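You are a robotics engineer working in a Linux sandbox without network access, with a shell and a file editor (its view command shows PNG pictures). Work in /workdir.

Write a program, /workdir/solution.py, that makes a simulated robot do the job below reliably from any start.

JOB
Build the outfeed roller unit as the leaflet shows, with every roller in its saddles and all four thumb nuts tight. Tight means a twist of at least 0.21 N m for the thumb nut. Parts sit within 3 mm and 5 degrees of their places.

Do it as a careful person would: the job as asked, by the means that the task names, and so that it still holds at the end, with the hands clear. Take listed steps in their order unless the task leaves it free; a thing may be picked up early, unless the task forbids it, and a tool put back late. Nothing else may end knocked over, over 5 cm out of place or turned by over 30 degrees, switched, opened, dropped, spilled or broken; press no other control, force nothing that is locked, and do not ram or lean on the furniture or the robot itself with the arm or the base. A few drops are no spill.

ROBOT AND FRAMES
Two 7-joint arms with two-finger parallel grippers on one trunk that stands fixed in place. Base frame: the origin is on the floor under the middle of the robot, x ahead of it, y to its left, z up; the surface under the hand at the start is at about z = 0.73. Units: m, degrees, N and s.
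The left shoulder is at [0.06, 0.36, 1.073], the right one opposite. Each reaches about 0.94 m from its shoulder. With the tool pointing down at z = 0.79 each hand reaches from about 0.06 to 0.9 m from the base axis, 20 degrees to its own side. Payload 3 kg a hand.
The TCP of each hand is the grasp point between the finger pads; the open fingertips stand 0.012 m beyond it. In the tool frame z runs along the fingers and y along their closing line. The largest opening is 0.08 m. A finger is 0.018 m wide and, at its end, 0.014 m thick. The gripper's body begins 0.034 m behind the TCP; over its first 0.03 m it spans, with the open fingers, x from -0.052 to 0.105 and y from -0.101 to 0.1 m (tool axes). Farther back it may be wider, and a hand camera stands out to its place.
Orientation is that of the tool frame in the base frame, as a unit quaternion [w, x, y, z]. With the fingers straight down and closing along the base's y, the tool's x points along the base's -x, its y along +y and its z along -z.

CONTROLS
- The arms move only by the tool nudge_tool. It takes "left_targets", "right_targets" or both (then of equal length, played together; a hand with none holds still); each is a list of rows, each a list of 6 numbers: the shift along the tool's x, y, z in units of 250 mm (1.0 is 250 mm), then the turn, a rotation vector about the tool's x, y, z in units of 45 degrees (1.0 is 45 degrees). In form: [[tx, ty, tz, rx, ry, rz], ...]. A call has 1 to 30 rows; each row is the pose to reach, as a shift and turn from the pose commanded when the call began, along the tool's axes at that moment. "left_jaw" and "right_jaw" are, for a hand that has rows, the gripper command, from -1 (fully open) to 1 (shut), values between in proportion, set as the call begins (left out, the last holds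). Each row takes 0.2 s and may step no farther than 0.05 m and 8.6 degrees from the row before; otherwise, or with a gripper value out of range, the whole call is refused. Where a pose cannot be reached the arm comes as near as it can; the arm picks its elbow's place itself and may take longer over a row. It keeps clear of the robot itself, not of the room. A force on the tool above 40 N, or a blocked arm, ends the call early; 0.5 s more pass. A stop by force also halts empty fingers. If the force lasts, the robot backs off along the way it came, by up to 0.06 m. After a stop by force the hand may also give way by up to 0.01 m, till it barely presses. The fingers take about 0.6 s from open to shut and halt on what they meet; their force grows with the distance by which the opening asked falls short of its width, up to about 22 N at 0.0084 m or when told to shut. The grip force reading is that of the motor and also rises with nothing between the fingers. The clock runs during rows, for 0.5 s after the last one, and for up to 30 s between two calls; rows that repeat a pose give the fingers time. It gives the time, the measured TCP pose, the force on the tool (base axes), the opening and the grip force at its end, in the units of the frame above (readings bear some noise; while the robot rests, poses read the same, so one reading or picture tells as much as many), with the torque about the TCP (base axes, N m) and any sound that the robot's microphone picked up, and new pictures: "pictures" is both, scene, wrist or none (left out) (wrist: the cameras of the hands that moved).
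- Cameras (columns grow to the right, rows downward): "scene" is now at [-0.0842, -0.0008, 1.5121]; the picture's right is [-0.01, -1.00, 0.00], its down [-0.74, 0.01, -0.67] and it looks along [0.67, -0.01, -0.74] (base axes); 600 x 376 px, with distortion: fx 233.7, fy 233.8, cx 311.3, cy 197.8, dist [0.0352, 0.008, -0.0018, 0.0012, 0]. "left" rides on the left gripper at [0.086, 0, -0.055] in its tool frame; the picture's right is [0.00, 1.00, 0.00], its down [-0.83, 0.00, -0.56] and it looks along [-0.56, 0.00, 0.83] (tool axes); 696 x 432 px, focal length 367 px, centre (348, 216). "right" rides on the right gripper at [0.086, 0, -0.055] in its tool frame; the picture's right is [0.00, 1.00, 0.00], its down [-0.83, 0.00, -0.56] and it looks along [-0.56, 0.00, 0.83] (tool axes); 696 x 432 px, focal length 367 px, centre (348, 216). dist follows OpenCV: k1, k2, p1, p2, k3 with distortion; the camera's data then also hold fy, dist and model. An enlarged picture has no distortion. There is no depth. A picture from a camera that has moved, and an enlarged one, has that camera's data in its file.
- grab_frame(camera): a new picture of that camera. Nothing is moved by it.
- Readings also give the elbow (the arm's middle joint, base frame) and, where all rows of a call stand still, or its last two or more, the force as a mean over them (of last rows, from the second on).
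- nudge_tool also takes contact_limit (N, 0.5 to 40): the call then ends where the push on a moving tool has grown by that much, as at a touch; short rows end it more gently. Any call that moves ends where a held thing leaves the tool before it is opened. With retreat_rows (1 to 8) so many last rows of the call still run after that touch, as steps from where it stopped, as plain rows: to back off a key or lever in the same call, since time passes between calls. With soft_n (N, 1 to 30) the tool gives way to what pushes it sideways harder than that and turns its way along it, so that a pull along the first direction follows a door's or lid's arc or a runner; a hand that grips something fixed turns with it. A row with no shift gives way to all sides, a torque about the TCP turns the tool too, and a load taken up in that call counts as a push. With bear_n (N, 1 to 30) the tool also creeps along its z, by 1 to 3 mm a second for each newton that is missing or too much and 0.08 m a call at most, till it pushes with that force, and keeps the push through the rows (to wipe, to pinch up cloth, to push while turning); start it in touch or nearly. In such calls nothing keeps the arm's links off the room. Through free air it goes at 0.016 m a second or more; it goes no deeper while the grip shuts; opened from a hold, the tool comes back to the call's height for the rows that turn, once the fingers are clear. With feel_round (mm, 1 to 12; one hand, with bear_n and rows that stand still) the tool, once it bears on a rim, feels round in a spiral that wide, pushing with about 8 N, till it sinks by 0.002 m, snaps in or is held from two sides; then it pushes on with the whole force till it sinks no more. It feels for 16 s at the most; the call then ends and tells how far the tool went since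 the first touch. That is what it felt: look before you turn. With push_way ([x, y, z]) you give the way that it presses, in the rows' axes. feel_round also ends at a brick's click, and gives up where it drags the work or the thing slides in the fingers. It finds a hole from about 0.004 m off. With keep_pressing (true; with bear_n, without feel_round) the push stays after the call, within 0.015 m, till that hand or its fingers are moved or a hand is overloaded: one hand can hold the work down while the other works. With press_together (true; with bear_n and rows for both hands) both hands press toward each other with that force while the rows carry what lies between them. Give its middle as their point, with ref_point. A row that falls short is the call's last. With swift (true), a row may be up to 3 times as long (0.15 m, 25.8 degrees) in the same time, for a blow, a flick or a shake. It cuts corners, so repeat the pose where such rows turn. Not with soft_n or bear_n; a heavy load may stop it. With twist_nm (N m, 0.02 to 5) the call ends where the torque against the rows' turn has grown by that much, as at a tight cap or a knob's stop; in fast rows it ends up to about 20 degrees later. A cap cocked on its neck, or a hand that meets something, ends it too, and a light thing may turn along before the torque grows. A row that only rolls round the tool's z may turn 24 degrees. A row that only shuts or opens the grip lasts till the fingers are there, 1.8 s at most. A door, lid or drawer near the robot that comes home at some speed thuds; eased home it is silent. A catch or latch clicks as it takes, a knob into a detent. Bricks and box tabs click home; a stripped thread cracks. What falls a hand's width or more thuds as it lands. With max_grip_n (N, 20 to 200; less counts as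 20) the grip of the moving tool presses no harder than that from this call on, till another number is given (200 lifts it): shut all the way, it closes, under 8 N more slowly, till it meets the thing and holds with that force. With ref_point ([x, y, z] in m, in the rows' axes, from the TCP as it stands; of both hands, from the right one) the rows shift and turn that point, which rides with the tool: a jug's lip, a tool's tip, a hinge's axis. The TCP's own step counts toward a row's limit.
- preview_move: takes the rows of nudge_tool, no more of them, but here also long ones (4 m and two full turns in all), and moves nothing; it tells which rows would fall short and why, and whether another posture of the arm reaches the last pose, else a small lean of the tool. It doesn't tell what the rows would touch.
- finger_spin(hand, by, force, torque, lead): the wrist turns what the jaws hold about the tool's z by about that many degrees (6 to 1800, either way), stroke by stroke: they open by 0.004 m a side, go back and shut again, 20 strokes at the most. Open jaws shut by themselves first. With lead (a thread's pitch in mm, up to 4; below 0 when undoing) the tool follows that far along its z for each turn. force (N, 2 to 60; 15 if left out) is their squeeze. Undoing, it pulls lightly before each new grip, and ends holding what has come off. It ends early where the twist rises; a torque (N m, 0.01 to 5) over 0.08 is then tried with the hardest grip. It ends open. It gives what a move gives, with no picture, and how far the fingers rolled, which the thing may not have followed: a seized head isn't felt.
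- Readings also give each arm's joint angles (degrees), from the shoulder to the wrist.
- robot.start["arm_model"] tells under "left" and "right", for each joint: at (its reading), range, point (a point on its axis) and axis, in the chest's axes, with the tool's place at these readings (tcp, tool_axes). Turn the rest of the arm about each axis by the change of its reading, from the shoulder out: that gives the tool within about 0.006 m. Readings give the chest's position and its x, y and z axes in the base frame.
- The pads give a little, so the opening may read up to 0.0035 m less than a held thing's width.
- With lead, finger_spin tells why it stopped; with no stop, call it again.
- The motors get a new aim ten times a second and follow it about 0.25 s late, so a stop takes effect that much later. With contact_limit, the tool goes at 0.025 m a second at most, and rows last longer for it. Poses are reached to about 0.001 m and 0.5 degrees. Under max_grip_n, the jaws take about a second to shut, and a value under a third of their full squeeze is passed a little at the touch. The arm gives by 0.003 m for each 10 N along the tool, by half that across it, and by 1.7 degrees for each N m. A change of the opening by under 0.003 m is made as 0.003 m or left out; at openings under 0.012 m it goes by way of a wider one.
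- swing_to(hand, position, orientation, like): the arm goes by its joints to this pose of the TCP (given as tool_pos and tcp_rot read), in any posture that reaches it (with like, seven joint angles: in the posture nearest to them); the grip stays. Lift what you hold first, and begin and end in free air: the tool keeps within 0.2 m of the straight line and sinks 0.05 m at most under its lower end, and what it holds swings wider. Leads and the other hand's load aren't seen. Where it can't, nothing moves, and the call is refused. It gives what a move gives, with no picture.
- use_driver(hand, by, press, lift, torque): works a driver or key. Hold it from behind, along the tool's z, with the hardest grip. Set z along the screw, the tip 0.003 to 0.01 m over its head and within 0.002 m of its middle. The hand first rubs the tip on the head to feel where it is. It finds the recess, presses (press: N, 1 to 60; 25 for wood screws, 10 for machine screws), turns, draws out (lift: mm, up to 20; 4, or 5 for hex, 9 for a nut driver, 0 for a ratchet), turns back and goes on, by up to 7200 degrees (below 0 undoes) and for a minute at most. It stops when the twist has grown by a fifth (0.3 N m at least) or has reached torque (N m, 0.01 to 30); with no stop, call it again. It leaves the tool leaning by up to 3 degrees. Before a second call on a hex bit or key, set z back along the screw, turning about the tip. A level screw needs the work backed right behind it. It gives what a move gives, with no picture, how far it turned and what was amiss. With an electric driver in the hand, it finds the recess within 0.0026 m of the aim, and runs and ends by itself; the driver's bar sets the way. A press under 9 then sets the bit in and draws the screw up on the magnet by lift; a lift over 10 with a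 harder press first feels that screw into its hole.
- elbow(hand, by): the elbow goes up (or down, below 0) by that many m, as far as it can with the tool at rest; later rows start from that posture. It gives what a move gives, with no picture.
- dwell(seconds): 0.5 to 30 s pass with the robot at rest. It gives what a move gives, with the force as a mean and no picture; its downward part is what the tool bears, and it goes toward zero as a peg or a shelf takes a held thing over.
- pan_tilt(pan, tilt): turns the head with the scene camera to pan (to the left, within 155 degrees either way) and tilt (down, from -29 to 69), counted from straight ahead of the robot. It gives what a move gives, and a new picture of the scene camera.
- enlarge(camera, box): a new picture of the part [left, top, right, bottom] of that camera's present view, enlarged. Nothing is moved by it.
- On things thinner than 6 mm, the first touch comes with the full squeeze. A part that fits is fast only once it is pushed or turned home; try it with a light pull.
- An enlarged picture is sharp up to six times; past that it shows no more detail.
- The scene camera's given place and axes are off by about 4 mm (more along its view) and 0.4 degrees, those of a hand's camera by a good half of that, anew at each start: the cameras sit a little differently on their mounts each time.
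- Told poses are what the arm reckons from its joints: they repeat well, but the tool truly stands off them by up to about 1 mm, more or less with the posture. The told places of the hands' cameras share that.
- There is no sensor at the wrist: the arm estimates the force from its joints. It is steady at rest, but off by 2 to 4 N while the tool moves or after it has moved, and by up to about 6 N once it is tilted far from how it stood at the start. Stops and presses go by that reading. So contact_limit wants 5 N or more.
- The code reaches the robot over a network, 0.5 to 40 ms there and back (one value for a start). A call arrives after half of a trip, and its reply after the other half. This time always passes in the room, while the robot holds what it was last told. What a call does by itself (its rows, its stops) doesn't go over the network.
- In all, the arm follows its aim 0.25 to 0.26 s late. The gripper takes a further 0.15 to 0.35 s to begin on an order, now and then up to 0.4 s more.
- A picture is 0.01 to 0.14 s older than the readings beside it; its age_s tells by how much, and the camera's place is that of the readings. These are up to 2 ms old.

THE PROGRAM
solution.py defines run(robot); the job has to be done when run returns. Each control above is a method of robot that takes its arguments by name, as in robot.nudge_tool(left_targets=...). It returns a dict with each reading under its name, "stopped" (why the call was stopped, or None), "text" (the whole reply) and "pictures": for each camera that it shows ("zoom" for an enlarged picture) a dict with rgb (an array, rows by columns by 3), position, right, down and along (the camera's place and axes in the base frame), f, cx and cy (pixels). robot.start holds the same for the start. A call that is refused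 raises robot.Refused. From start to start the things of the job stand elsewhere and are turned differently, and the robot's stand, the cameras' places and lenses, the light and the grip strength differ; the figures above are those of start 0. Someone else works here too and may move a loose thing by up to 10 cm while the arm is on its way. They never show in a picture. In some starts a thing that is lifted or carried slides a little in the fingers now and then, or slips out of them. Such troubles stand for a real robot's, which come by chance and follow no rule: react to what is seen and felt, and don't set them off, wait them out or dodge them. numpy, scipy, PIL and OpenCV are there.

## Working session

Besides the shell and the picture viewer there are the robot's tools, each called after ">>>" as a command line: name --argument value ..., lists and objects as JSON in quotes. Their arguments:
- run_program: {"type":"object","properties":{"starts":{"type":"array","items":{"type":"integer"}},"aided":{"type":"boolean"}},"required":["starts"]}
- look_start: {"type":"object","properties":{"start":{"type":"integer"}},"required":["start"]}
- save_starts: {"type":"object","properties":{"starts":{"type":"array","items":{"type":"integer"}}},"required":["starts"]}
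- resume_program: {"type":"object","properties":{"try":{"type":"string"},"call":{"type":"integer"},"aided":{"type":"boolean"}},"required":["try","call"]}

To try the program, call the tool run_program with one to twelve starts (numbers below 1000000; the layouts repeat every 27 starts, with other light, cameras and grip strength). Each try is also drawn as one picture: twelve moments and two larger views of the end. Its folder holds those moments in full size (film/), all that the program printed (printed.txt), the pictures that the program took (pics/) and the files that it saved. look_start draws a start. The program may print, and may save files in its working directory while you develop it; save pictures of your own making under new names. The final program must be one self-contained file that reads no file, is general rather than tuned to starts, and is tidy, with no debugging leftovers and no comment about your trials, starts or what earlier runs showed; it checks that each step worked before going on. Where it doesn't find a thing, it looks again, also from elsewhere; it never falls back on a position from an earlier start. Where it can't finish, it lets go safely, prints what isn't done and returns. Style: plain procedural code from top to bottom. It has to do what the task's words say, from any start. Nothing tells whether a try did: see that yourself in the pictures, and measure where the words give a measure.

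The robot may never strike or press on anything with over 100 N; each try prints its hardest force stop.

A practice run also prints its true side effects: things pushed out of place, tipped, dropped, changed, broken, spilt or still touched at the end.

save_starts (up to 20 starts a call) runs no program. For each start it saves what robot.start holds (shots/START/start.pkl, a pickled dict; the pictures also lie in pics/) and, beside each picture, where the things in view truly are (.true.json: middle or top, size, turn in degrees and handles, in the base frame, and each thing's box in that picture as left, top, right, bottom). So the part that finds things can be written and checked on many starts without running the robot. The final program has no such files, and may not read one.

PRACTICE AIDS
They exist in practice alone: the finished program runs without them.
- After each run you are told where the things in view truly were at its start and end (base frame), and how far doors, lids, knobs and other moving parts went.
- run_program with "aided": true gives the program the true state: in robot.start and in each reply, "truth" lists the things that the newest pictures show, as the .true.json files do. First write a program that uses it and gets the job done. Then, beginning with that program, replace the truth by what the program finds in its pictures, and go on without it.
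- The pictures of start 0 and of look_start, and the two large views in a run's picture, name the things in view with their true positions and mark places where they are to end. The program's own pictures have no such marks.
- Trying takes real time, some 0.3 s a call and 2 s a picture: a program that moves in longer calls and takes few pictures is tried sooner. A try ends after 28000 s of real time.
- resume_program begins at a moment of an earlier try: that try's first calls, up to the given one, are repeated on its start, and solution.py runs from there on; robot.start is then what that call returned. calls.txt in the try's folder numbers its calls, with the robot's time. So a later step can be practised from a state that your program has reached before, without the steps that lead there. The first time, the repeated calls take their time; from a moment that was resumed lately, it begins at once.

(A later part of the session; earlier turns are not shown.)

```bash
cd /workdir; cat src/d_*.py src/e_*.py
```

```text
# ---------------------------------------------------------------- fitting shapes to pictures

def camera_pose(picture):
    axes = np.array([picture["right"], picture["down"], picture["along"]]).T
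    return frame(picture["position"], Rotation.from_matrix(axes).as_matrix())


def make_view(picture, correction=np.eye(4)):
    """A picture with its camera's pose, and a pyramid of its logarithm, in which shadows keep their contrast."""
    pose = camera_pose(picture) @ correction
    levels = [np.log(picture["rgb"].astype(np.float32) + 15)]
    for _ in range(4):
        levels.append(cv2.pyrDown(levels[-1]))
    return Record(levels=levels, pose=pose, eye=pose[:3, 3], focal=picture["f"],
                  centre=np.array([picture["cx"], picture["cy"]]) - 0.5, open=np.ones(levels[0].shape[:2], np.uint8))


def masked_view(view, bodies):
    """The view without what these convex bodies, given by their corners, cover."""
    mask = view.open.copy()
    for corners in bodies:
        cv2.fillConvexPoly(mask, cv2.convexHull(project(view, corners)[0].astype(np.int32)), 0)
    return Record(**{**vars(view), "open": mask})


def moved_view(view, change):
    pose = change @ view.pose
    return Record(**{**vars(view), "pose": pose, "eye": pose[:3, 3]})


def project(view, points):
    """Pixels and depths of points."""
    local = (points - view.eye) @ view.pose[:3, :3]
    depth = np.maximum(local[..., 2], 0.005)
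    return local[..., :2] / depth[..., None] * view.focal + view.centre, depth


def in_sight(view, pixels):
    height, width = view.open.shape
    inside = np.all((pixels > 3) & (pixels < (width - 4, height - 4)), axis=-1)
    columns, rows = np.where(inside[..., None], pixels, 0).astype(int).T
    return inside & (view.open[rows, columns].T > 0)


def hidden(solids, points, eye):
    """Tells which points lie behind the solids, seen from the eye."""
    behind = np.zeros(np.broadcast_shapes(points.shape, eye.shape)[:-1], bool)
    for solid in solids:
        normals = solid.normals.astype(np.float32)
        room = (solid.offsets - 0.4 * MM).astype(np.float32)[:, None] - normals @ np.swapaxes(points, -1, -2).astype(np.float32)
        rate = normals @ np.swapaxes(eye - points, -1, -2).astype(np.float32) + 1e-12
        meet = room / rate
        behind |= np.where(rate < 0, meet, 0).max(-2).clip(0) < np.where(rate > 0, meet, 1).min(-2)
    return behind


def visible_edges(model, poses, eye):
    """Edge points and directions of a shape at several poses, and which of them face the eye."""
    local_eye = apply(inverse(poses), eye[None])
    points = [np.broadcast_to(model.points, (len(poses),) + model.points.shape)]
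    tangents = [model.tangents]
    for solid in (solid for solid in model.solids if solid.radius):
        away = local_eye - solid.start
        away = away - (away @ solid.axis)[..., None] * solid.axis
        ratio = np.minimum(solid.radius / np.linalg.norm(away, axis=-1, keepdims=True), 1)
        count = max(2, round(np.linalg.norm(solid.end - solid.start) / model.spacing))
        spine = solid.start + np.outer((np.arange(count) + 0.5) / count, solid.end - solid.start)
        for side in (-1, 1):
            out = unit(away) * ratio + side * np.cross(solid.axis, unit(away)) * np.sqrt(1 - ratio ** 2)
            points.append(spine + solid.radius * out)
            tangents.append(np.tile(solid.axis, (count, 1)))
    points, tangents = np.concatenate(points, axis=1), np.concatenate(tangents)
    world, along = apply(poses, points), tangents @ np.swapaxes(poses[:, :3, :3], 1, 2)
    across_view = np.linalg.norm(np.cross(along, unit(world - eye)), axis=-1) > 0.25
    return world, along, across_view & ~hidden(model.solids, points, local_eye)


def match_edges(view, model, pose, reach, screens=()):
    """Looks to both sides of each edge point for the picture's edge. Gives the points, the normals of the
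    planes in which they are seen, how far they lie off these planes, the edges' strengths (0 to 1), and which
    of them run along the shape."""
    points, tangents, seen = (a[0] for a in visible_edges(model, pose[None], view.eye))
    seen &= in_sight(view, project(view, points)[0])
    for other in screens:
        back = inverse(other.pose)
        seen &= ~hidden(other.model.solids, apply(back, points), apply(back, view.eye[None]))
    points, tangents = points[seen], tangents[seen]
    if not len(points):
        return points, points, np.zeros(0), np.zeros(0), np.zeros(0, bool)
    pixels, depth = project(view, points)
    ahead = project(view, points + tangents * MM)[0] - pixels
    along = unit(ahead)
    across = along[:, ::-1] * (-1, 1)
    step = np.maximum(reach * view.focal / depth / 7, 0.7)
    stride = np.maximum(np.linalg.norm(ahead, axis=1) * min(model.spacing / MM, 3) / 6, 0.7)
    level = int(np.clip(np.log2(np.median(step) * 1.2), 0, 4))
    offsets = np.arange(-9, 10)
    spots = (pixels[:, None, None] + (across * step[:, None])[:, None, None] * offsets[:, None, None]
             + (along * stride[:, None])[:, None, None] * np.arange(-2, 3)[:, None]) / 2 ** level
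    strips = cv2.remap(view.levels[level], spots.reshape(len(points), -1, 2).astype(np.float32), None,
                       cv2.INTER_LINEAR, borderMode=cv2.BORDER_REPLICATE).reshape(len(points), 19, 5, 3)
    slopes = strips[:, 2:] - strips[:, :-2]
    clean = np.maximum(np.linalg.norm(slopes.mean(2), axis=-1) - 0.7 * np.linalg.norm(slopes.std(2), axis=-1), 0)
    light = np.exp(strips).mean(2)
    contrast = np.linalg.norm(light[:, 2:] - light[:, :-2], axis=-1)
    before, middle, after = contrast[:, :-2], contrast[:, 1:-1], contrast[:, 2:]
    peaks = (middle >= before) & (middle > after)
    strength = peaks * clean[:, 1:-1] / (clean[:, 1:-1] + 0.08)
    where = offsets[2:-2] + np.clip((after - before) / (2 * (2 * middle - before - after) + 1e-9), -0.5, 0.5)
    misses = where * (step * depth / view.focal)[:, None]
    wide = np.maximum(reach, 2 * depth / view.focal)[:, None]
    best = np.arange(len(points)), np.argmax(strength * clean[:, 1:-1] ** 0.25 * np.exp(-(misses / wide) ** 2), axis=1)
    found = pixels + across * (where[best] * step)[:, None]
    rays = np.c_[(found - view.centre) / view.focal, np.ones(len(found))] @ view.pose[:3, :3].T
    normals = unit(np.cross(rays, tangents))
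    return points, normals, np.sum(normals * (points - view.eye), axis=1), strength[best], abs(tangents @ pose[:3, 0]) > 0.9


def gather_edges(views, model, pose, reach, screens=()):
    return [np.concatenate(a) for a in zip(*(match_edges(view, model, pose, reach, screens) for view in views))]


def fit(views, model, pose, reaches=(3, 2, 1.2, 0.8), trust=(20, 20, 20, 30, 30, 30), prior=None, screens=()):
    """Moves a shape till its edges lie on those of the pictures. Reaches are in mm; trust is how far (mm, then
    degrees, in the base's axes) the pose is expected to be from the prior. Neighbouring edge points err alike, so a
    view counts as a dozen of them at most."""
    prior = pose if prior is None else prior
    stiffness = 1 / np.r_[np.multiply(trust[:3], MM), np.radians(trust[3:])] ** 2
    for reach in np.multiply(reaches, MM):
        points, normals, misses, strength, _ = gather_edges(views, model, pose, reach, screens)
        slopes = np.c_[normals, np.cross(points - pose[:3, 3], normals)]
        drift = np.r_[pose[:3, 3] - prior[:3, 3], Rotation.from_matrix(pose[:3, :3] @ prior[:3, :3].T).as_rotvec()]
        change, worth = np.zeros(6), strength ** 2 / max(np.sum(strength ** 2) / (12 * len(views)), 1) / (0.5 * reach) ** 2
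        for tolerance in np.array([1, 0.6, 0.4, 0.35]) * reach:
            weights = worth / (1 + ((misses + slopes @ change) / tolerance) ** 2) ** 2
            change = -np.linalg.solve(slopes.T * weights @ slopes + np.diag(stiffness),
                                      slopes.T @ (weights * misses) + stiffness * drift)
        pose = frame(pose[:3, 3] + change[:3], rotation_by(change[3:]) @ pose[:3, :3])
    return pose


def support(views, model, pose, screens=(), tolerance=0.6 * MM):
    """How well the pictures bear out a shape at a pose, from 0 to 1; of a long one, both its sides and its ends."""
    _, _, misses, strength, lengthwise = gather_edges(views, model, pose, 1.5 * tolerance, screens)
    agreement = strength * np.exp(-0.5 * (misses / tolerance) ** 2)
    if model.size[0] < 0.1:
        return agreement.sum() / max(len(agreement), 15)
    return np.sqrt(np.prod([agreement[group].sum() / max(group.sum(), 6) for group in (lengthwise, ~lengthwise)]))


def best_fit(views, model, starts, screens=(), tolerance=0.6 * MM, **how):
    """Fits a shape from several starts; gives the best fit as a thing. Screens are things that may hide it."""
    points = apply(starts[0], model.points[::4])
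    screens = [other for other in screens if inside(other.model, apply(inverse(other.pose), points), 0.025).any()]
    poses = [fit(views, model, start, screens=screens, **how) for start in starts]
    supports = [support(views, model, pose, screens, tolerance) for pose in poses]
    return Record(model=model, pose=poses[np.argmax(supports)], support=max(supports), seat=None, tries=0)


# ---------------------------------------------------------------- finding the parts

TABLE = 0.73
CELL = 2.5 * MM
CORNER = np.array([0.25, -0.75])
CELLS = (330, 600)
BINS = 12


def pixel_size(view, place):
    return np.linalg.norm(place - view.eye) / view.focal


def level_for(view, place, size):
    """The level of a view's pyramid whose pixels come nearest to that size at that place."""
    return int(np.clip(np.log2(size / pixel_size(view, place)) + 0.5, 0, 4))


def from_above(view, image, height):
    """A picture (at any level of its pyramid) laid on the level grid at that height, and where it is valid."""
    lens = np.array([[view.focal, 0, view.centre[0]], [0, view.focal, view.centre[1]], [0, 0, 1]])
    mapping = lens @ view.pose[:3, :3].T @ np.c_[Y * CELL, X * CELL, np.r_[CORNER, height] - view.eye]
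    scale = 2.0 ** np.round(np.log2(image.shape[1] / view.open.shape[1]))
    laid = cv2.warpPerspective(image, np.diag([scale, scale, 1]) @ mapping, CELLS[::-1],
                               flags=cv2.INTER_LINEAR | cv2.WARP_INVERSE_MAP, borderMode=cv2.BORDER_REPLICATE)
    valid = cv2.warpPerspective(view.open, mapping, CELLS[::-1], flags=cv2.INTER_NEAREST | cv2.WARP_INVERSE_MAP)
    near = cv2.circle(np.zeros(CELLS, np.uint8), tuple(((view.eye[:2] - CORNER) / CELL)[::-1].astype(int).tolist()),
                      int(1.6 * (view.eye[2] - height) / CELL), 1, -1)
    return laid, cv2.erode(valid & near, np.ones((3, 3)))


def directed_edges(image):
    """For each direction of edge (counted from the rows' way towards the columns'), its strength from 0 to 1."""
    down, right = (cv2.Sobel(image, cv2.CV_32F, *order, scale=0.25) for order in ((0, 1), (1, 0)))
    dd, rr, dr = (cv2.GaussianBlur(cv2.transform(product, np.ones((1, 3))), (3, 3), 0.6)
                  for product in (down * down, right * right, down * right))
    slopes = [np.sqrt(np.maximum(dd * np.float32(s * s) + rr * np.float32(c * c) - dr * np.float32(2 * s * c), 0))
              for s, c in ((np.sin(a), np.cos(a)) for a in np.arange(BINS) * np.pi / BINS)]
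    clean = np.maximum(np.array(slopes) - 1.5 * np.roll(slopes, BINS // 2, axis=0), 0)
    return clean / (clean + 0.12)


def direction_bin(along):
    return np.round(np.arctan2(along[..., 1], along[..., 0]) / np.pi * BINS).astype(int) % BINS


def best_peaks(scores, apart, count):
    """The cells of the highest local maxima."""
    rows, columns = np.nonzero((scores >= cv2.dilate(scores, np.ones((apart, apart)))) & (scores > 0))
    order = np.argsort(-scores[rows, columns])[:count]
    return list(zip(rows[order], columns[order]))


def plan_of(views, height, tint):
    """Seen from above: the edges that the views agree on at that height, and last where they show a tint."""
    total, count = np.zeros((BINS + 1,) + CELLS, np.float32), np.zeros(CELLS, np.float32)
    for view in views:
        laid, valid = from_above(view, view.levels[level_for(view, np.r_[view.eye[:2], height], 0.7 * CELL)], height)
        left, top, wide, high = cv2.boundingRect(valid)
        part = slice(top, top + high), slice(left, left + wide)
        if min(wide, high) > 4:
            layers = [cv2.dilate(edges, np.ones((2, 2))) for edges in directed_edges(laid[part])]
            total[(...,) + part] += np.array(layers + [np.clip(laid[part] @ np.float32(tint), 0, 1)]) * valid[part]
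            count += valid
    return np.pad((255 * total / (count + 0.2)).astype(np.uint8), ((0, 0), (80, 80), (80, 80)))


def outline_seeds(views, model):
    """Poses at which a long part's outline lies on edges and its middle has its tint, the likeliest first."""
    flat = shape("outline", model.solids, model.outline, 10)
    outline, tangents = flat.points, flat.tangents
    spine = np.outer(np.linspace(-0.48, 0.48, len(outline) // 2), X * model.size[0])
    best, choice = np.zeros(CELLS, np.float32), np.zeros(CELLS + (2,))
    for height in TABLE - model.corners[:, 2].min() + np.array([0, 9, 18, 27]) * MM:
        plan = plan_of(views, height + outline[0, 2], model.tint)
        for yaw in np.arange(0, 180, 0.7 / model.size[0]):
            cells = np.round(np.r_[outline, spine] @ turn(Z, yaw).T / CELL).astype(int) + 80
            layers = np.r_[direction_bin(tangents @ turn(Z, yaw).T), [BINS] * len(spine)]
            score = np.zeros(CELLS, np.uint16)
            for (row, column, _), layer in zip(cells, layers):
                score += plan[layer, row:row + CELLS[0], column:column + CELLS[1]]
            better = score > best
            best[better], choice[better] = score[better], (height, yaw)
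    return [frame(np.r_[CORNER + np.multiply(cell, CELL), choice[cell][0]], turn(Z, choice[cell][1]))
            for cell in best_peaks(best, 9, 6 + 6 * model.count)]


def tint_seeds(views, model, maps, top):
    """Places just over a surface at which several views show a compact patch of a small part's tint, the likeliest first."""
    patches = []
    for view in views:
        below = np.r_[view.eye[:2], TABLE]
        level = level_for(view, below, 2 * MM)
        size = model.size[0] / pixel_size(view, below) / 2 ** level
        tint = cv2.GaussianBlur(view.levels[level] @ np.float32(model.tint), (0, 0), size / 10)
        around = np.sort([np.roll(tint, np.round(1.1 * size * out[:2]).astype(int), (0, 1)) for out in spokes(Z, 16)], axis=0)
        stands_out = np.clip(tint - (around[9] + around[13]) / 2, 0, None)
        patches.append(cv2.GaussianBlur(stands_out / (stands_out + 0.4), (0, 0), size / 5))
    heights, scores = TABLE + np.arange(0.008, top, 0.006), []
    lowest, highest = (cv2.resize(level, CELLS[::-1], interpolation=cv2.INTER_NEAREST) for level in (maps.fine, maps.coarse))
    for height in heights:
        laid, valid = (np.array(a) for a in zip(*(from_above(v, patch, height) for v, patch in zip(views, patches))))
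        seen = laid * valid
        score = np.sort(seen, axis=0)[-2] + seen.sum(0) / (valid.sum(0, dtype=np.float32) + 0.5)
        scores.append(score * (height > lowest) * (height < highest + 0.024))
    return [frame(np.r_[CORNER + np.multiply(cell, CELL), heights[np.argmax([score[cell] for score in scores])]])
            for cell in best_peaks(np.max(scores, axis=0), 7, 12 + 5 * model.count)]


def seeing(views, model, pose, count):
    """The views that show a part best."""
    shares = [in_sight(view, project(view, apply(pose, model.corners))[0]).mean() for view in views]
    order = np.argsort([pixel_size(view, pose[:3, 3]) / (share + 0.01) for view, share in zip(views, shares)])
    return [views[i] for i in order[:count] if shares[i] >= (0.25 if model.outline else 0.9)]


def likely_poses(views, model, seed):
    """Tries a part in all its rests around a seed; gives the poses whose edges the views show best."""
    poses, scores, place = seed @ frame(rotation=model.rests), 0, seed[:3, 3]
    shifts = grid(*[np.arange(-reach, reach + 0.1, 2.5) * MM for reach in model.doubt]) @ seed[:3, :3].T
    for view in views:
        level = level_for(view, place, (1.6 if model.outline else 0.9) * MM)
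        points, tangents, seen = visible_edges(model, poses, view.eye)
        pixels = project(view, points)[0]
        seen &= in_sight(view, pixels)
        if not seen.any(axis=1).all():
            continue
        directions = direction_bin((project(view, points + tangents * MM)[0] - pixels)[..., ::-1])[seen]
        spots = np.round(pixels[seen] / 2 ** level).astype(int)
        moves = np.round((project(view, place + shifts)[0] - project(view, place)[0]) / 2 ** level).astype(int)
        low = spots.min(0) + moves.min(0) - 2
        wide, high = (spots.max(0) + moves.max(0) + 3 - low).tolist()
        window = cv2.warpAffine(view.levels[level], np.c_[np.eye(2), -low], (wide, high), borderMode=cv2.BORDER_REPLICATE)
        strength = np.array([cv2.GaussianBlur(cv2.dilate(edges, np.ones((2, 2))), (3, 3), 0) for edges in directed_edges(window)])
        moves, back = np.unique(moves @ (1, wide), return_inverse=True)
        index = directions * wide * high + (spots - low) @ (1, wide)
        sums = np.add.reduceat(strength.ravel()[index[:, None] + moves], np.r_[0, np.cumsum(seen.sum(1))[:-1]])
        scores = scores + (sums / (seen.sum(1, keepdims=True) + 10))[:, back]
    return [shifted(poses[i], shifts[scores[i].argmax()]) for i in np.argsort(-scores.max(1))[:6]] if np.ndim(scores) else []


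def identify(views, model, seed, screens):
    """The thing that fits best near a seed, whichever way it lies; None where the views don't show that place."""
    views = seeing(views, model, seed, 4)
    starts = likely_poses(views, model, seed)
    if len(views) < 2 or not starts:
        return None
    rough = best_fit(views, model, starts, screens, reaches=(3, 2, 1.2))
    if not model.outline and rough.support > 0.35 and distance(rough.pose, seed) > 4 * MM:
        starts = likely_poses(views, model, frame(rough.pose[:3, 3], seed[:3, :3]))
        rough = best_fit(views, model, starts + [rough.pose], screens, reaches=(3, 2, 1.2))
    return best_fit(views, model, [rough.pose], screens, reaches=(1.2, 0.8, 0.6))


def has_tint(views, thing):
    """Tells whether a long part shows its colour along its middle."""
    if not thing.model.outline or not any(thing.model.tint):
        return True
    spine, tints = apply(thing.pose, np.outer(np.linspace(-0.48, 0.48, 40), X * thing.model.size[0])), []
    for view in views:
        pixels = project(view, spine)[0]
        columns, rows = pixels[in_sight(view, pixels)].astype(int).T
        tints += list(view.levels[0][rows, columns] @ thing.model.tint)
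    return len(tints) > 0 and np.median(tints) > -0.1
```

```bash
cd /workdir; cat src/f_*.py src/g_*.py src/h_*.py
```

```text
# ---------------------------------------------------------------- moving the arms

HANDS = ("left", "right")
SIDE = {"left": 1, "right": -1}
DOWN = np.diag([-1.0, 1.0, -1.0])
FULL_OPENING = 0.08
WRIST_BACK, WRIST_ASIDE, ARM_LENGTH = 0.207, 0.088, 0.719


def other_hand(hand):
    return HANDS[hand == "left"]


def note(job, reply):
    job.readings.update(reply)
    return reply


def tool_pose(job, hand):
    w, x, y, z = job.readings[hand + "_tcp_rot"]
    return frame(job.readings[hand + "_tool_pos"], Rotation.from_quat([x, y, z, w]).as_matrix())


def opening(job, hand):
    return job.readings[hand + "_grip_width"]


def tool_turn(yaw=0, pitch=0):
    """Fingers down, with the camera towards the robot at yaw 0; pitch lifts the camera's side."""
    return turn(Z, yaw) @ DOWN @ turn(Y, pitch)


def coordinates(job, hand, poses):
    """Poses as place, lean (a rotation vector) and yaw, the yaw counted within the wrist's range of roll."""
    fingers = poses[..., :3, 2]
    lean = unit(np.cross(-Z, fingers)) * np.arccos(np.clip(-fingers[..., 2:], -1, 1))
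    level = rotation_by(-lean) @ poses[..., :3, :3]
    middle = middle_yaw(job, hand, poses)
    yaw = middle + (np.degrees(np.arctan2(-level[..., 1, 0], -level[..., 0, 0])) - middle + 180) % 360 - 180
    return np.concatenate([poses[..., :3, 3], lean, yaw[..., None]], axis=-1)


def middle_yaw(job, hand, poses):
    out = poses[..., :3, 3] - WRIST_BACK * poses[..., :3, 2] - job.shoulders[hand]
    return np.degrees(np.arctan2(out[..., 1], out[..., 0])) - 45 * SIDE[hand]


def between(job, hand, start, end, step=0.045, swing=8.0):
    """The poses that lead from one pose to another in steps of at most that many metres and degrees."""
    first, last = coordinates(job, hand, start), coordinates(job, hand, end)
    change = last - first
    count = int(max(np.linalg.norm(change[:3]) / step, (np.degrees(np.linalg.norm(change[3:6])) + abs(change[6])) / swing)) + 1
    steps = first + np.outer(np.arange(1, count + 1) / count, change)
    return list(frame(steps[:, :3], rotation_by(steps[:, 3:6]) @ tool_turn(steps[:, 6])))


def rows_to(job, hand, poses):
    relative = inverse(tool_pose(job, hand)) @ np.array(poses)
    return np.c_[relative[:, :3, 3] / 0.25, Rotation.from_matrix(relative[:, :3, :3]).as_rotvec(degrees=True) / 45].tolist()


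def jaw_order(hand, width):
    return {} if width is None else {hand + "_jaw": float(np.clip(1 - 2 * width / FULL_OPENING, -1, 1))}


def move(job, hand, *goals, width=None, step=0.045, **options):
    """Takes the tool through the goals. Tells whether it got to the last one without a stop."""
    poses = []
    for start, end in zip((tool_pose(job, hand),) + goals, goals):
        poses += between(job, hand, start, end, step)
    poses.append(poses[-1])
    for part in np.array_split(poses, (len(poses) + 29) // 30):
        rows = {hand + "_targets": rows_to(job, hand, part)}
        reply = note(job, job.robot.nudge_tool(**rows, **jaw_order(hand, width), **options))
        if reply["stopped"] or distance(tool_pose(job, hand), part[-1]) > 6 * MM:
            return False
    return True


def set_jaws(job, hand, width, **options):
    note(job, job.robot.nudge_tool(**{hand + "_targets": [[0] * 6]}, **jaw_order(hand, width), **options))
    return opening(job, hand)


# ---------------------------------------------------------------- reach and room

FINGER = np.r_[grid((-6, -2, 2, 6), (0, 5, 10, 14.5), (12,)), grid((-9, 9), (0, 5, 10, 14.5), (9, 2, -6)),
               grid((-10, 0, 10), (8, 21), (-15,)), grid((-11, 0, 11), (12, 27), (-25,))] * MM
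PALM = np.r_[grid((-21, -7, 7, 21), np.linspace(-98, 98, 15), (-34,)), grid((-30, 30), np.linspace(-98, 98, 15), (-50, -90)),
             grid((-50, -36), (-30, -15, 0, 15, 30), (-35, -75)),
             [(x, y, z) for y in (-12, 0, 12) for x, z in ((45, -62), (60, -62), (76, -60), (95, -47), (108, -68))],
             np.concatenate([48 * spokes(Z, 12) + (0, 0, z) for z in (-115, -150, -190)])] * MM
FOREARM = grid(np.arange(-0.03, 0.25, 0.025), np.arange(-0.1, 0.11, 0.025))


def wrist_of(job, hand, poses):
    fingers = poses[..., :3, 2]
    behind = poses[..., :3, 3] - WRIST_BACK * fingers
    return behind + WRIST_ASIDE * unit(np.cross(fingers, np.cross(job.shoulders[hand] - behind, fingers)))


def lean_of(poses):
    return arc(-poses[..., 2, 2])


def strain(job, hand, poses):
    """How awkward tool poses are for an arm; infinite where it can't take them."""
    out = wrist_of(job, hand, poses) - job.shoulders[hand]
    stretch, lean = np.linalg.norm(out, axis=-1), lean_of(poses)
    roll = np.abs(coordinates(job, hand, poses)[..., 6] - middle_yaw(job, hand, poses))
    bend = np.degrees(np.arctan2(out[..., 2], np.hypot(out[..., 0], out[..., 1])) - np.arccos(np.minimum(stretch / ARM_LENGTH, 1))
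                      - np.arctan2(poses[..., 2, 2], np.sum(poses[..., :2, 2] * unit(out[..., :2]), axis=-1)))
    cost = ((lean / 25) ** 2 + (np.maximum(stretch - 0.68, 0) / 0.018) ** 2 + (np.maximum(roll - 90, 0) / 40) ** 2
            + np.maximum(15 - bend, 0) * lean / 400)
    possible = ((stretch < ARM_LENGTH - 2 * MM) & (stretch > 0.27) & (roll < 152) & (bend > -22) & (lean < 56)
                & (SIDE[hand] * poses[..., 1, 3] > -0.27))
    return np.where(possible, cost, np.inf)


def relief(job, without=None):
    """Maps of the height of all that is on the table, in cells of a millimetre: a fine one for the fingers, which
    leaves one thing out, and a coarse one for the rest of the hand."""
    heights = np.full(np.round(np.multiply(CELLS, CELL / MM)).astype(int), job.floor, np.float32)
    for thing in job.things:
        if thing is not without:
            emboss(heights, thing)
    fine = cv2.dilate(heights, np.ones((5, 5)))
    if without in job.things:
        emboss(heights, without)
    return Record(fine=fine, coarse=cv2.dilate(heights, np.ones((17, 17))))


def emboss(heights, thing):
    for solid in (moved_solid(solid, thing.pose) for solid in thing.model.solids):
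        cells = (solid.corners[:, :2] - CORNER) / MM
        low, high = (np.clip(ends, 0, heights.shape).astype(int) for ends in (cells.min(0), cells.max(0) + 2))
        x, y = (CORNER[i] + np.arange(low[i], high[i]) * MM for i in (0, 1))
        upward = solid.normals[:, 2] + 1e-6
        levels = (solid.offsets - x[:, None, None] * solid.normals[:, 0] - y[:, None] * solid.normals[:, 1]) / upward
        top, bottom = levels[..., upward > 0].min(-1), levels[..., upward < 0].max(-1)
        part = heights[low[0]:high[0], low[1]:high[1]]
        np.maximum(part, np.where(top > bottom, top, 0), out=part, casting="unsafe")


def heights_at(heights, points):
    cells = np.clip(np.round((points[..., :2] - CORNER) / MM).astype(int), 0, np.subtract(heights.shape, 1))
    return heights[cells[..., 0], cells[..., 1]]


def height_over(heights, points):
    return (points[..., 2] - heights_at(heights, points)).min(-1)


def finger_room(maps, poses, widths):
    one = FINGER + np.multiply.outer(np.divide(widths, 2), Y)[..., None, :]
    return height_over(maps.fine, apply(poses, np.concatenate([one, one * (1, -1, 1)], axis=-2))) - 1.2 * MM


def headroom(job, hand, maps, poses, widths):
    """How far the tool could sink from these poses before fingers, palm or forearm come too near to something."""
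    wrist = wrist_of(job, hand, poses)[..., None, :]
    back = unit(job.shoulders[hand] - wrist)
    underside = wrist + FOREARM[:, :1] * back + FOREARM[:, 1:] * unit(np.cross(back, Z)) - 0.06 * Z
    body = np.concatenate([apply(poses, PALM), underside], axis=-2)
    return np.minimum(finger_room(maps, poses, widths), height_over(maps.coarse, body) - 3 * MM)


def park(job, hand):
    home = frame((0.35, 0.5 * SIDE[hand], 1.05), tool_turn())
    start = tool_pose(job, hand)
    if distance(start, home) > 0.02:
        move(job, hand, raised(start, max(0.95 - start[2, 3], 0)), home)


def room_for(job, hand, maps, poses, width):
    """The headroom of a hand, together with the part that it carries."""
    room = headroom(job, hand, maps, poses, width)
    if job.load is None:
        return room
    body = np.r_[job.load.model.points, job.load.model.corners]
    return np.minimum(room, height_over(maps.coarse, apply(poses @ job.load.held, body)))


def travel(job, hand, goal, width=None, clearance=-np.inf):
    """Parks the other arm and goes to a goal, which is raised till it has that clearance: straight if the way is
    short and free, otherwise up, across as low as things allow, and down."""
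    park(job, other_hand(hand))
    start, maps = tool_pose(job, hand), relief(job)
    widest = max(opening(job, hand), width or 0)
    goal = raised(goal, max(clearance - room_for(job, hand, maps, goal, widest), 0))
    way = np.array([start] + between(job, hand, start, goal, 0.006, 2))
    room = room_for(job, hand, maps, way, widest)
    if np.linalg.norm((goal - start)[:2, 3]) < 0.07 and room.min() > 6 * MM:
        return move(job, hand, goal, width=width, step=0.03)
    level = max((way[:, 2, 3] - room).max() + 0.018, job.floor + 0.085)
    return move(job, hand, *(raised(pose, max(level - pose[2, 3], 0)) for pose in (start, goal)), goal, width=width)


# ---------------------------------------------------------------- looking

def tool_view(job, hand, picture):
    """A view through a hand's camera, without the fingers, and with the tool's pose at that moment."""
    view = make_view(picture, job.corrections[hand])
    view.tool = view.pose @ inverse(job.mounts[hand] @ job.corrections[hand])
    half = opening(job, hand) / 2 / MM
    finger = [grid((-10.5, 10.5), half + np.array([-1, 16]), (-8, 13)),
              np.r_[grid((-11, 11), half + np.array([5, 17]), (-5,)), grid((-13, 13), half + np.array([11, 30]), (-25, -34))]]
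    return masked_view(view, [apply(view.tool, corners * (1, side, 1) * MM) for corners in finger for side in (-1, 1)])


def in_tool_frame(view):
    return moved_view(view, inverse(view.tool))


def snap(job, hand):
    return tool_view(job, hand, note(job, job.robot.grab_frame(camera=hand))["pictures"][hand])


def look_from(job, hand, pose):
    """A view from that pose, or from over it, with the empty fingers wide open."""
    travel(job, hand, pose, FULL_OPENING, clearance=0.012)
    if opening(job, hand) < FULL_OPENING - 2 * MM:
        set_jaws(job, hand, FULL_OPENING)
    return snap(job, hand)


def joined(left, right):
    """Two pictures side by side, the second made as bright as the first along the seam."""
    return np.hstack([left, right * np.median((left[:, -1] + 1.0) / (right[:, 0] + 1.0))])


def doubled_picture(job, hand):
    """A picture of twice the camera's resolution, put together from its four enlarged quarters."""
    high, wide = (size // 2 for size in job.lenses[hand].open.shape)
    quarters = [job.robot.enlarge(camera=hand, box=[left, top, left + wide, top + high])["pictures"]["zoom"]
                for top in (0, high) for left in (0, wide)]
    halves = [joined(left["rgb"], right["rgb"]).swapaxes(0, 1) for left, right in (quarters[:2], quarters[2:])]
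    return {**quarters[0], "rgb": np.ascontiguousarray(joined(*halves).swapaxes(0, 1).clip(0, 255), np.uint8)}


def calibrate(job, hand, pictures):
    """Finds how a hand's camera really sits, from where its pictures show the open fingers."""
    job.shots[hand] = (job.shots[hand] + pictures)[-8:]
    mount = job.mounts[hand]
    views = [moved_view(view, mount @ inverse(view.pose)) for view in map(make_view, job.shots[hand])]
    starts = frame(grid((-3.5, 0, 3.5), (-3.5, 0, 3.5), (-6, -2, 2, 6)) @ mount[:3, :3].T * MM)
    fingers = best_fit(views, FINGERS, starts, tolerance=0.15 * MM, reaches=(2.5, 1.6, 1, 0.6, 0.4, 0.3),
                       trust=(4, 4, 4, 0.2, 0.2, 0.2), prior=np.eye(4))
    job.corrections[hand] = inverse(mount) @ inverse(fingers.pose) @ mount


def viewpoints(job, points, height, need):
    """Hands and tool poses, at about that height, from which the cameras see each point as often as needed."""
    low, high = points.min(0) - 0.25 * height, points.max(0) + 0.25 * height
    eyes = np.c_[job.chance.uniform(low[:2], high[:2], (2500, 2)), np.full(2500, job.floor + height)]
    turned = tool_turn(job.chance.uniform(0, 360, 2500), job.chance.uniform(0, 35, 2500))
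    maps, offers = relief(job), []
    for hand in HANDS:
        lens = job.lenses[hand]
        poses = frame(eyes - turned @ lens.eye, turned)
        cost = strain(job, hand, poses)
        usable = cost < 4
        usable[usable] = headroom(job, hand, maps, poses[usable], FULL_OPENING) > 0.03
        seen = in_sight(lens, project(lens, apply(inverse(poses[usable]), points))[0])
        seen &= np.linalg.norm(points - eyes[usable, None], axis=-1) < 1.45 * height
        offers += zip([hand] * len(seen), poses[usable], eyes[usable], seen, 1 - 0.03 * cost[usable])
    hands, poses, eyes, seen, worth = (np.array(column) for column in zip(*offers))
    wanted, chosen = np.full(len(points), float(need)), []
    while len(chosen) < 16:
        gain = seen @ np.maximum(wanted, 0) * worth * np.where(hands == job.hand, 1.1, 1)
        if gain.max() < 0.04 * len(points):
            break
        best = gain.argmax()
        chosen.append((str(hands[best]), poses[best]))
        wanted -= seen[best]
        worth = worth * np.clip(np.linalg.norm(eyes - eyes[best], axis=-1) / (0.45 * height), 0, 1)
    return sorted(chosen, key=lambda choice: (choice[0] != job.hand, SIDE[choice[0]] * choice[1][1, 3]))


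def look_over(job, points, height, need):
    """Views of the points from several places; from high up they are taken at double resolution."""
    views = []
    for hand, group in itertools.groupby(viewpoints(job, points, height, need), key=lambda choice: choice[0]):
        job.hand, shots = hand, []
        for _, pose in group:
            if height < 0.25:
                views.append(look_from(job, hand, pose))
            else:
                travel(job, hand, pose, FULL_OPENING)
                shots.append(doubled_picture(job, hand))
        if shots:
            calibrate(job, hand, shots)
            views += [tool_view(job, hand, picture) for picture in shots]
    return views
```

```bash
cd /workdir; cat src/i_*.py src/j_*.py
```

```text
# ---------------------------------------------------------------- keeping track of the things

CONVINCING = 0.45


def things_of(job, model):
    return [thing for thing in job.things if thing.model is model]


def loose_parts(job, model):
    return [part for part in things_of(job, model) if part.seat is None]


def free_seats(job, model):
    return sorted(set(range(model.count)) - {part.seat for part in things_of(job, model)})


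def others_than(job, thing):
    return [other for other in job.things if other is not thing]


def forget(job, part):
    job.things, job.last_seen = others_than(job, part), part.pose[:3, 3]


def is_possible(job, part):
    """Tells whether a part can be where it seems: in a free seat, or not inside anything else."""
    points = apply(part.pose, np.r_[part.model.points, 0.5 * part.model.points])
    return part.seat is not None or points[:, 2].min() > job.floor - 4 * MM and all(
        inside(other.model, apply(inverse(other.pose), points), -1.5 * MM).mean() < 0.12
        and distance(other.pose, part.pose) > 0.01 for other in others_than(job, part))


def misfit(model, pose, goal):
    """How far a part's pose is from a goal: across and upwards in mm, and in degrees, its symmetries aside."""
    relative = inverse(goal) @ pose
    if model is ROLLER or model is NUT:
        angle = arc(abs(relative[0, 0]) if model is ROLLER else relative[2, 2])
    else:
        angle = angle_of(relative[:3, :3] @ model.symmetries).min()
    shift = (pose - goal)[:3, 3] / MM
    return np.hypot(*shift[:2]), shift[2], angle


def settle(job, part):
    """Notes in which seat a part sits, if in any. A nut counts from the tip of its stud on."""
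    part.seat = None
    for seat in free_seats(job, part.model):
        across, up, angle = misfit(part.model, part.pose, job.base.pose @ part.model.seats[seat])
        if across < 2.5 and -3 < up < (10 if part.model is NUT else 2.5) and angle < (8 if part.model is NUT else 4.5):
            part.seat = seat
    if part.seat is not None and part.model is not NUT:
        part.pose = job.base.pose @ part.model.seats[part.seat]


def bodies_of(things):
    """The corners of the things' solids, with a margin."""
    return [apply(thing.pose, solid.corners + 2 * MM * np.sign(solid.corners - solid.corners.mean(0)))
            for thing in things for solid in thing.model.solids]


def gap_under(maps, part):
    return height_over(maps.fine, apply(part.pose, np.r_[part.model.corners, part.model.points]))


def spot(job, views, model, top):
    """Adds the missing parts of a kind that the views show; small ones are sought up to that height over the table.
    Each round takes the clearest finds, which then no longer draw seeds from the others."""
    for least in (0.56, CONVINCING):
        if len(views) < 2 or len(things_of(job, model)) == model.count:
            return
        known = bodies_of(thing for thing in job.things if thing.seat is None and thing.model not in (BASE, MAT))
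        rest, maps, finds = [masked_view(view, known) for view in views], relief(job), []
        for seed in outline_seeds(rest, model) if model.outline else tint_seeds(rest, model, maps, top):
            find = identify(views, model, seed, job.things)
            if find and find.support > least and has_tint(views, find) and (model.outline or gap_under(maps, find) < 6 * MM):
                finds.append(find)
                add_part(job, find, 0.62)
            if len(things_of(job, model)) == model.count:
                return
        for find in sorted(finds, key=lambda find: -find.support):
            add_part(job, find, least)


def add_part(job, find, least):
    if find.support > least and len(things_of(job, find.model)) < find.model.count and find not in job.things:
        settle(job, find)
        if is_possible(job, find):
            job.things.append(find)


def find_again(job, views, part, more_starts=()):
    """Measures a part anew where it should be. If it isn't there, it is forgotten and sought elsewhere in the views."""
    others = others_than(job, part)
    found = best_fit(views, part.model, [part.pose, *more_starts], others, trust=(5, 5, 5, 10, 10, 10))
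    if found.support < 0.6 or not part.model.outline:
        rival = identify(views, part.model, levelled(part.pose), others)
        if rival and rival.support > found.support + 0.02:
            found = rival
    if found.support > CONVINCING:
        part.pose = found.pose
        settle(job, part)
        if is_possible(job, part):
            return True
    forget(job, part)
    spot(job, views, part.model, 0.08)
    return False


def put_base(job, pose):
    """Notes the base's pose; what is built on it goes along."""
    for part in job.things:
        if part.seat is not None:
            part.pose = pose @ inverse(job.base.pose) @ part.pose
    job.base.pose = pose


def measure_unit(job, views):
    """Measures the base with all that is built on it. Tells whether it is there."""
    built = [part for part in job.things if part.seat is not None and part.model is not NUT]
    whole = compound([(BASE, np.eye(4))] + [(part.model, part.model.seats[part.seat]) for part in built])
    screens = [part for part in job.things if part.model in PARTS and part not in built]
    found = best_fit(views, whole, [levelled(job.base.pose)], screens, reaches=(4, 3, 2, 1.2, 0.8, 0.7),
                     trust=(3, 3, 1, 0.1, 0.1, 0.6))
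    if found.support > 0.35:
        put_base(job, found.pose)
    return found.support > 0.35


def area(middle, half_x, half_y):
    return np.r_[middle[:2], TABLE + 0.015] + grid(np.linspace(-half_x, half_x, 9), np.linspace(-half_y, half_y, 19), (0,))


def find_obstacle(job, views, model, starts, reaches, trust):
    """Seeks a thing that only stands in the way, from rough starts."""
    job.things = [thing for thing in job.things if thing.model is not model]
    found = best_fit(views, model, starts, job.things, 2.5 * MM, reaches=reaches, trust=trust)
    if found.support > 0.35:
        job.things.append(found)


def overview(job):
    """Finds the middle of the work and the leaflet, roughly, with the head's camera."""
    high, wide = note(job, job.robot.pan_tilt(pan=0, tilt=40))["pictures"]["scene"]["rgb"].shape[:2]
    box = [wide * 2 // 9, high * 2 // 9, wide * 7 // 9, high * 7 // 9]
    view = make_view(job.robot.enlarge(camera="scene", box=box)["pictures"]["zoom"])
    middle = outline_seeds([view], BASE)[0][:3, 3]
    places = grid(np.arange(0.25, 0.4, 0.03), np.arange(-0.16, 0.17, 0.04), (0,)) + np.r_[middle[:2], TABLE + 0.129]
    starts = combined(frame(places), frame(rotation=turns(Z, (-97, -90, -83)) @ turn(X, 60)))
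    find_obstacle(job, [view], LEAFLET, starts, (25, 15, 8, 4), (30, 30, 1, 0.5, 0.5, 8))
    return middle


def survey(job, middle, half_x=0.23, half_y=0.47):
    """Looks over the table from high up and finds all loose things afresh. Tells whether the base was found."""
    views = look_over(job, area(middle, half_x, half_y), 0.33, 3)
    finds = [identify(views, BASE, seed, ()) for seed in outline_seeds(views, BASE)[:6]]
    base = max((find for find in finds if find), key=lambda find: find.support, default=None)
    if base is None or base.support < CONVINCING:
        return False
    job.base = job.base or base
    job.base.seen = True
    poses = base.pose @ frame(rotation=HALF_TURNS)
    put_base(job, poses[np.argmax(poses[:, :3, 0] @ job.base.pose[:3, 0])])
    job.things = [job.base] + [thing for thing in job.things if thing.seat is not None or thing.model is LEAFLET]
    for leaflet in things_of(job, LEAFLET):
        leaflet.pose = fit(views, LEAFLET, leaflet.pose, (8, 5, 3), (8, 8, 1, 0.5, 0.5, 2))
    starts = job.base.pose @ frame(grid((-0.04, 0, 0.04), (-0.04, 0, 0.04), (-0.018,)))
    find_obstacle(job, views, MAT, starts, (25, 15, 8, 4, 2.5), (40, 40, 0.5, 0.1, 0.1, 5))
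    job.floor = min(thing.pose[2, 3] + thing.model.corners[:, 2].min() for thing in [job.base] + things_of(job, MAT))
    for model in (KEEPER, RAIL, ROLLER):
        spot(job, views, model, 0.035)
    for mat in things_of(job, MAT):
        for model, aside in ((RACK, 0.28), (STICKS, 0.34)):
            starts = mat.pose @ frame(grid((-aside, aside), (-0.02, 0, 0.02), (model.size[2] / 2,)), turn(Z, 90 * (model is STICKS)))
            find_obstacle(job, views, model, starts, (8, 5, 3), (15, 15, 0.5, 0.1, 0.1, 2))
    for model in (NUT, SADDLE):
        spot(job, views, model, 0.035)
    return True


def search(job, model):
    """Seeks a part of this kind: around the place where one was lost, then all over the table, then further out."""
    if job.last_seen is not None:
        spot(job, look_over(job, area(job.last_seen, 0.12, 0.12), 0.2, 3), model, 0.08)
        job.last_seen = None
    for half_x, half_y in ((0.23, 0.47), (0.33, 0.6)):
        if not loose_parts(job, model) and free_seats(job, model):
            spot(job, look_over(job, area(job.base.pose[:3, 3], half_x, half_y), 0.33, 3), model, 0.08)


# ---------------------------------------------------------------- choosing grips and places

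PAD = grid(np.arange(-7.5, 8, 1.5), (0,), np.arange(-4.5, 12, 1.5)) * MM
LEEWAYS = np.array([7, 11, 17, 25]) * MM
PITCHES = np.arange(-30, 41, 1.5)
SLACK = combined(turns(Z, (0, -12, 12, -24, 24)), np.r_[[np.eye(3)], turns(X, (-14, 14)), turns(Y, (-14, 14))])


def grips_on(model):
    """The ways to hold a part: tool poses in its frame, the widths held, and costs that grow as less of the pads bears."""
    poses, widths, costs = [], [], []
    for middle, across, width, deepest in model.holds:
        square = frame(np.multiply(middle, MM), np.c_[np.cross(across, np.roll(across, 1)), across, np.roll(across, 1)])
        offsets = grid((0, -4, 4), (0,), [-depth for depth in (3, 5.5, 8, 10, 12.5, 15) if depth <= deepest]) * MM
        grips = combined(square @ frame(rotation=turns(Y, np.arange(0, 360, 7.5))), frame(offsets))
        bearing = np.min([inside(model, apply(grips, PAD + side * (width / 2 - 1.5) * MM * Y)).mean(-1) for side in (-1, 1)], axis=0)
        for grip, share in zip(grips[bearing > 0.15], bearing[bearing > 0.15]):
            poses.append(grip)
            widths.append(width * MM)
            costs.append(0.6 / share + abs((inverse(grip) @ square)[0, 3]) / 0.005)
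    return np.array(poses), np.array(widths), np.array(costs)


def tool_costs(job, hand, maps, poses, widths, least_room):
    """What it costs to put the tool at these poses; infinite where it is out of reach or lacks room."""
    costs = np.where(lean_of(poses) < 56, 0, np.inf)
    costs[costs == 0] = strain(job, hand, poses[costs == 0])
    usable = np.isfinite(costs)
    room = headroom(job, hand, maps, poses[usable], np.broadcast_to(widths, costs.shape)[usable])
    costs[usable] += np.where(room > least_room, np.exp(-np.maximum(room, 0) / (2 * MM)), np.inf)
    return costs


def leeway_at(maps, poses, widths):
    """How much wider than these widths the fingers can open."""
    return LEEWAYS[np.cumprod([finger_room(maps, poses, widths + more) > 0 for more in LEEWAYS[1:]], axis=0).sum(0)]


def seat_places(job, model):
    """The free seats, each as often as it can be taken, and the tool's aim within them."""
    seats = free_seats(job, model)
    return np.repeat(seats, len(model.symmetries)), combined(model.seats[seats], frame(rotation=model.symmetries))


def seating_costs(job, hand, maps, model, grips, widths, least_room):
    """The cost of each place in the free seats for each grip. A nut has to lie on the tool's axis, to be spun."""
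    poses = job.base.pose @ seat_places(job, model)[1][:, None] @ grips
    if model is NUT:
        poses[:, (lean_of(grips) > 4) | (np.linalg.norm(inverse(grips)[:, :2, 3], axis=1) > 1.3 * MM), 2, 2] = 1
    return tool_costs(job, hand, maps, poses, widths + LEEWAYS[0], least_room)


def landing_costs(model, grips):
    """The cost of setting a part down, for each grip and pitch of the tool: it grows with the quarter turns that the
    part still lacks to stand upright, and with the angle by which it drops onto a face."""
    ups = np.einsum("sij,gjk,pk->gpsi", model.symmetries, grips[:, :3, :3], tool_turn(0, PITCHES)[:, 2], optimize=True)
    drop, quarters = arc(abs(ups).max((2, 3))), np.round(arc(ups[..., 2].max(2)) / 90)
    too_far = np.maximum(drop - min(np.degrees(np.arcsin(0.008 / model.size[0])) + 5 * (not model.outline), 28), 0)
    return 12 * quarters + (drop / 15) ** 2 + 10 * too_far + (PITCHES / 25) ** 2


def plan_grip(job, part, hands):
    """The best way to take a part, such that it can go to a seat, or else be set down in a handier way. Small parts
    may be taken a little askew if need be. The more tries have failed, the more chance has a say."""
    model, maps, plans = part.model, relief(job, part), []
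    gap = np.clip(gap_under(maps, part), 0, 3 * MM)
    near = Record(fine=maps.fine + gap, coarse=maps.coarse + gap)
    grips, widths, weakness = grips_on(model)
    for hand, slack in [(hand, slack) for slack in (SLACK[:1], SLACK[1:]) for hand in hands]:
        if len(slack) > 1 and (model.outline or plans and min(plan.cost for plan in plans) < 16):
            continue
        places = frame(part.pose[:3, 3], combined(slack, part.pose[:3, :3] @ model.symmetries[::3 if len(slack) > 1 and model is NUT else 1]))
        poses, all_widths = places[:, None] @ grips, np.broadcast_to(widths, (len(places), len(grips)))
        costs = tool_costs(job, hand, near, poses, widths + LEEWAYS[0], 0)
        usable = np.isfinite(costs)
        costs[usable] += 0.02 / leeway_at(near, poses[usable], all_widths[usable])
        costs += np.repeat((angle_of(slack) / 9) ** 2 + 3 * (len(slack) > 1), len(places) // len(slack))[:, None]
        costs += 1.5 * part.tries * job.chance.random(costs.shape)
        (usable,) = np.nonzero(usable.any(0))
        if not len(usable):
            continue
        onward = np.minimum(seating_costs(job, hand, maps, model, grips[usable], widths[usable], 0.3 * MM).min(0),
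                            7 + landing_costs(model, grips[usable]).min(1))
        total = costs.min(0)[usable] + weakness[usable] + onward
        best = usable[total.argmin()]
        pose = poses[costs[:, best].argmin(), best]
        plans.append(Record(hand=hand, pose=pose, held=inverse(grips[best]), width=widths[best],
                            opening=widths[best] + leeway_at(near, pose, widths[best]),
                            cost=total.min() + 0.3 * (hand != job.hand)))
    return min(plans, key=lambda plan: plan.cost, default=None)


def plan_seat(job, hand):
    """The seat for the carried part and its place there, in the base's frame; None if no seat can be reached."""
    part = job.load
    costs = seating_costs(job, hand, relief(job), part.model, inverse(part.held)[None], np.array([part.width]), -1.5 * MM)[:, 0]
    costs += 1.5 * part.tries * job.chance.random(len(costs))
    return seat_places(job, part.model)[1][costs.argmin()] if np.isfinite(costs.min()) else None


def plan_rest(job, hand):
    """The tool's pose to set the carried part down: on a level place with room around it that both hands reach."""
    part, maps, count = job.load, relief(job), 4000
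    landing = landing_costs(part.model, inverse(part.held)[None])[0]
    choice = job.chance.choice(np.flatnonzero(landing < landing.min() + 5), count)
    places = frame(apply(job.base.pose, job.chance.uniform((-0.37, -0.16, 0), (0.37, 0.16, 0), (count, 3))),
                   tool_turn(job.chance.uniform(0, 360, count), PITCHES[choice]) @ part.held[:3, :3])
    body = apply(places, np.r_[part.model.corners, part.model.points[::3], 0.5 * part.model.corners])
    poses = raised(places, -height_over(maps.fine, body)) @ inverse(part.held)
    costs = landing[choice] + tool_costs(job, hand, maps, poses, part.width + LEEWAYS[0], 0)
    for margin, cost in ((3, 100), (14, 6), (28, 4)):
        square = np.ones((2 * margin + 1,) * 2)
        level = heights_at(cv2.dilate(maps.fine, square), body).max(1) - heights_at(cv2.erode(maps.fine, square), body).min(1)
        costs += cost * (level > 2.5 * MM)
    upright = frame(poses[:, :3, 3], tool_turn())
    costs += sum(np.minimum(strain(job, either, upright), 4) for either in HANDS) + 4 * distance(poses, tool_pose(job, hand))
    return poses[costs.argmin()] if costs.min() < 100 else part.origin @ inverse(part.held)
```

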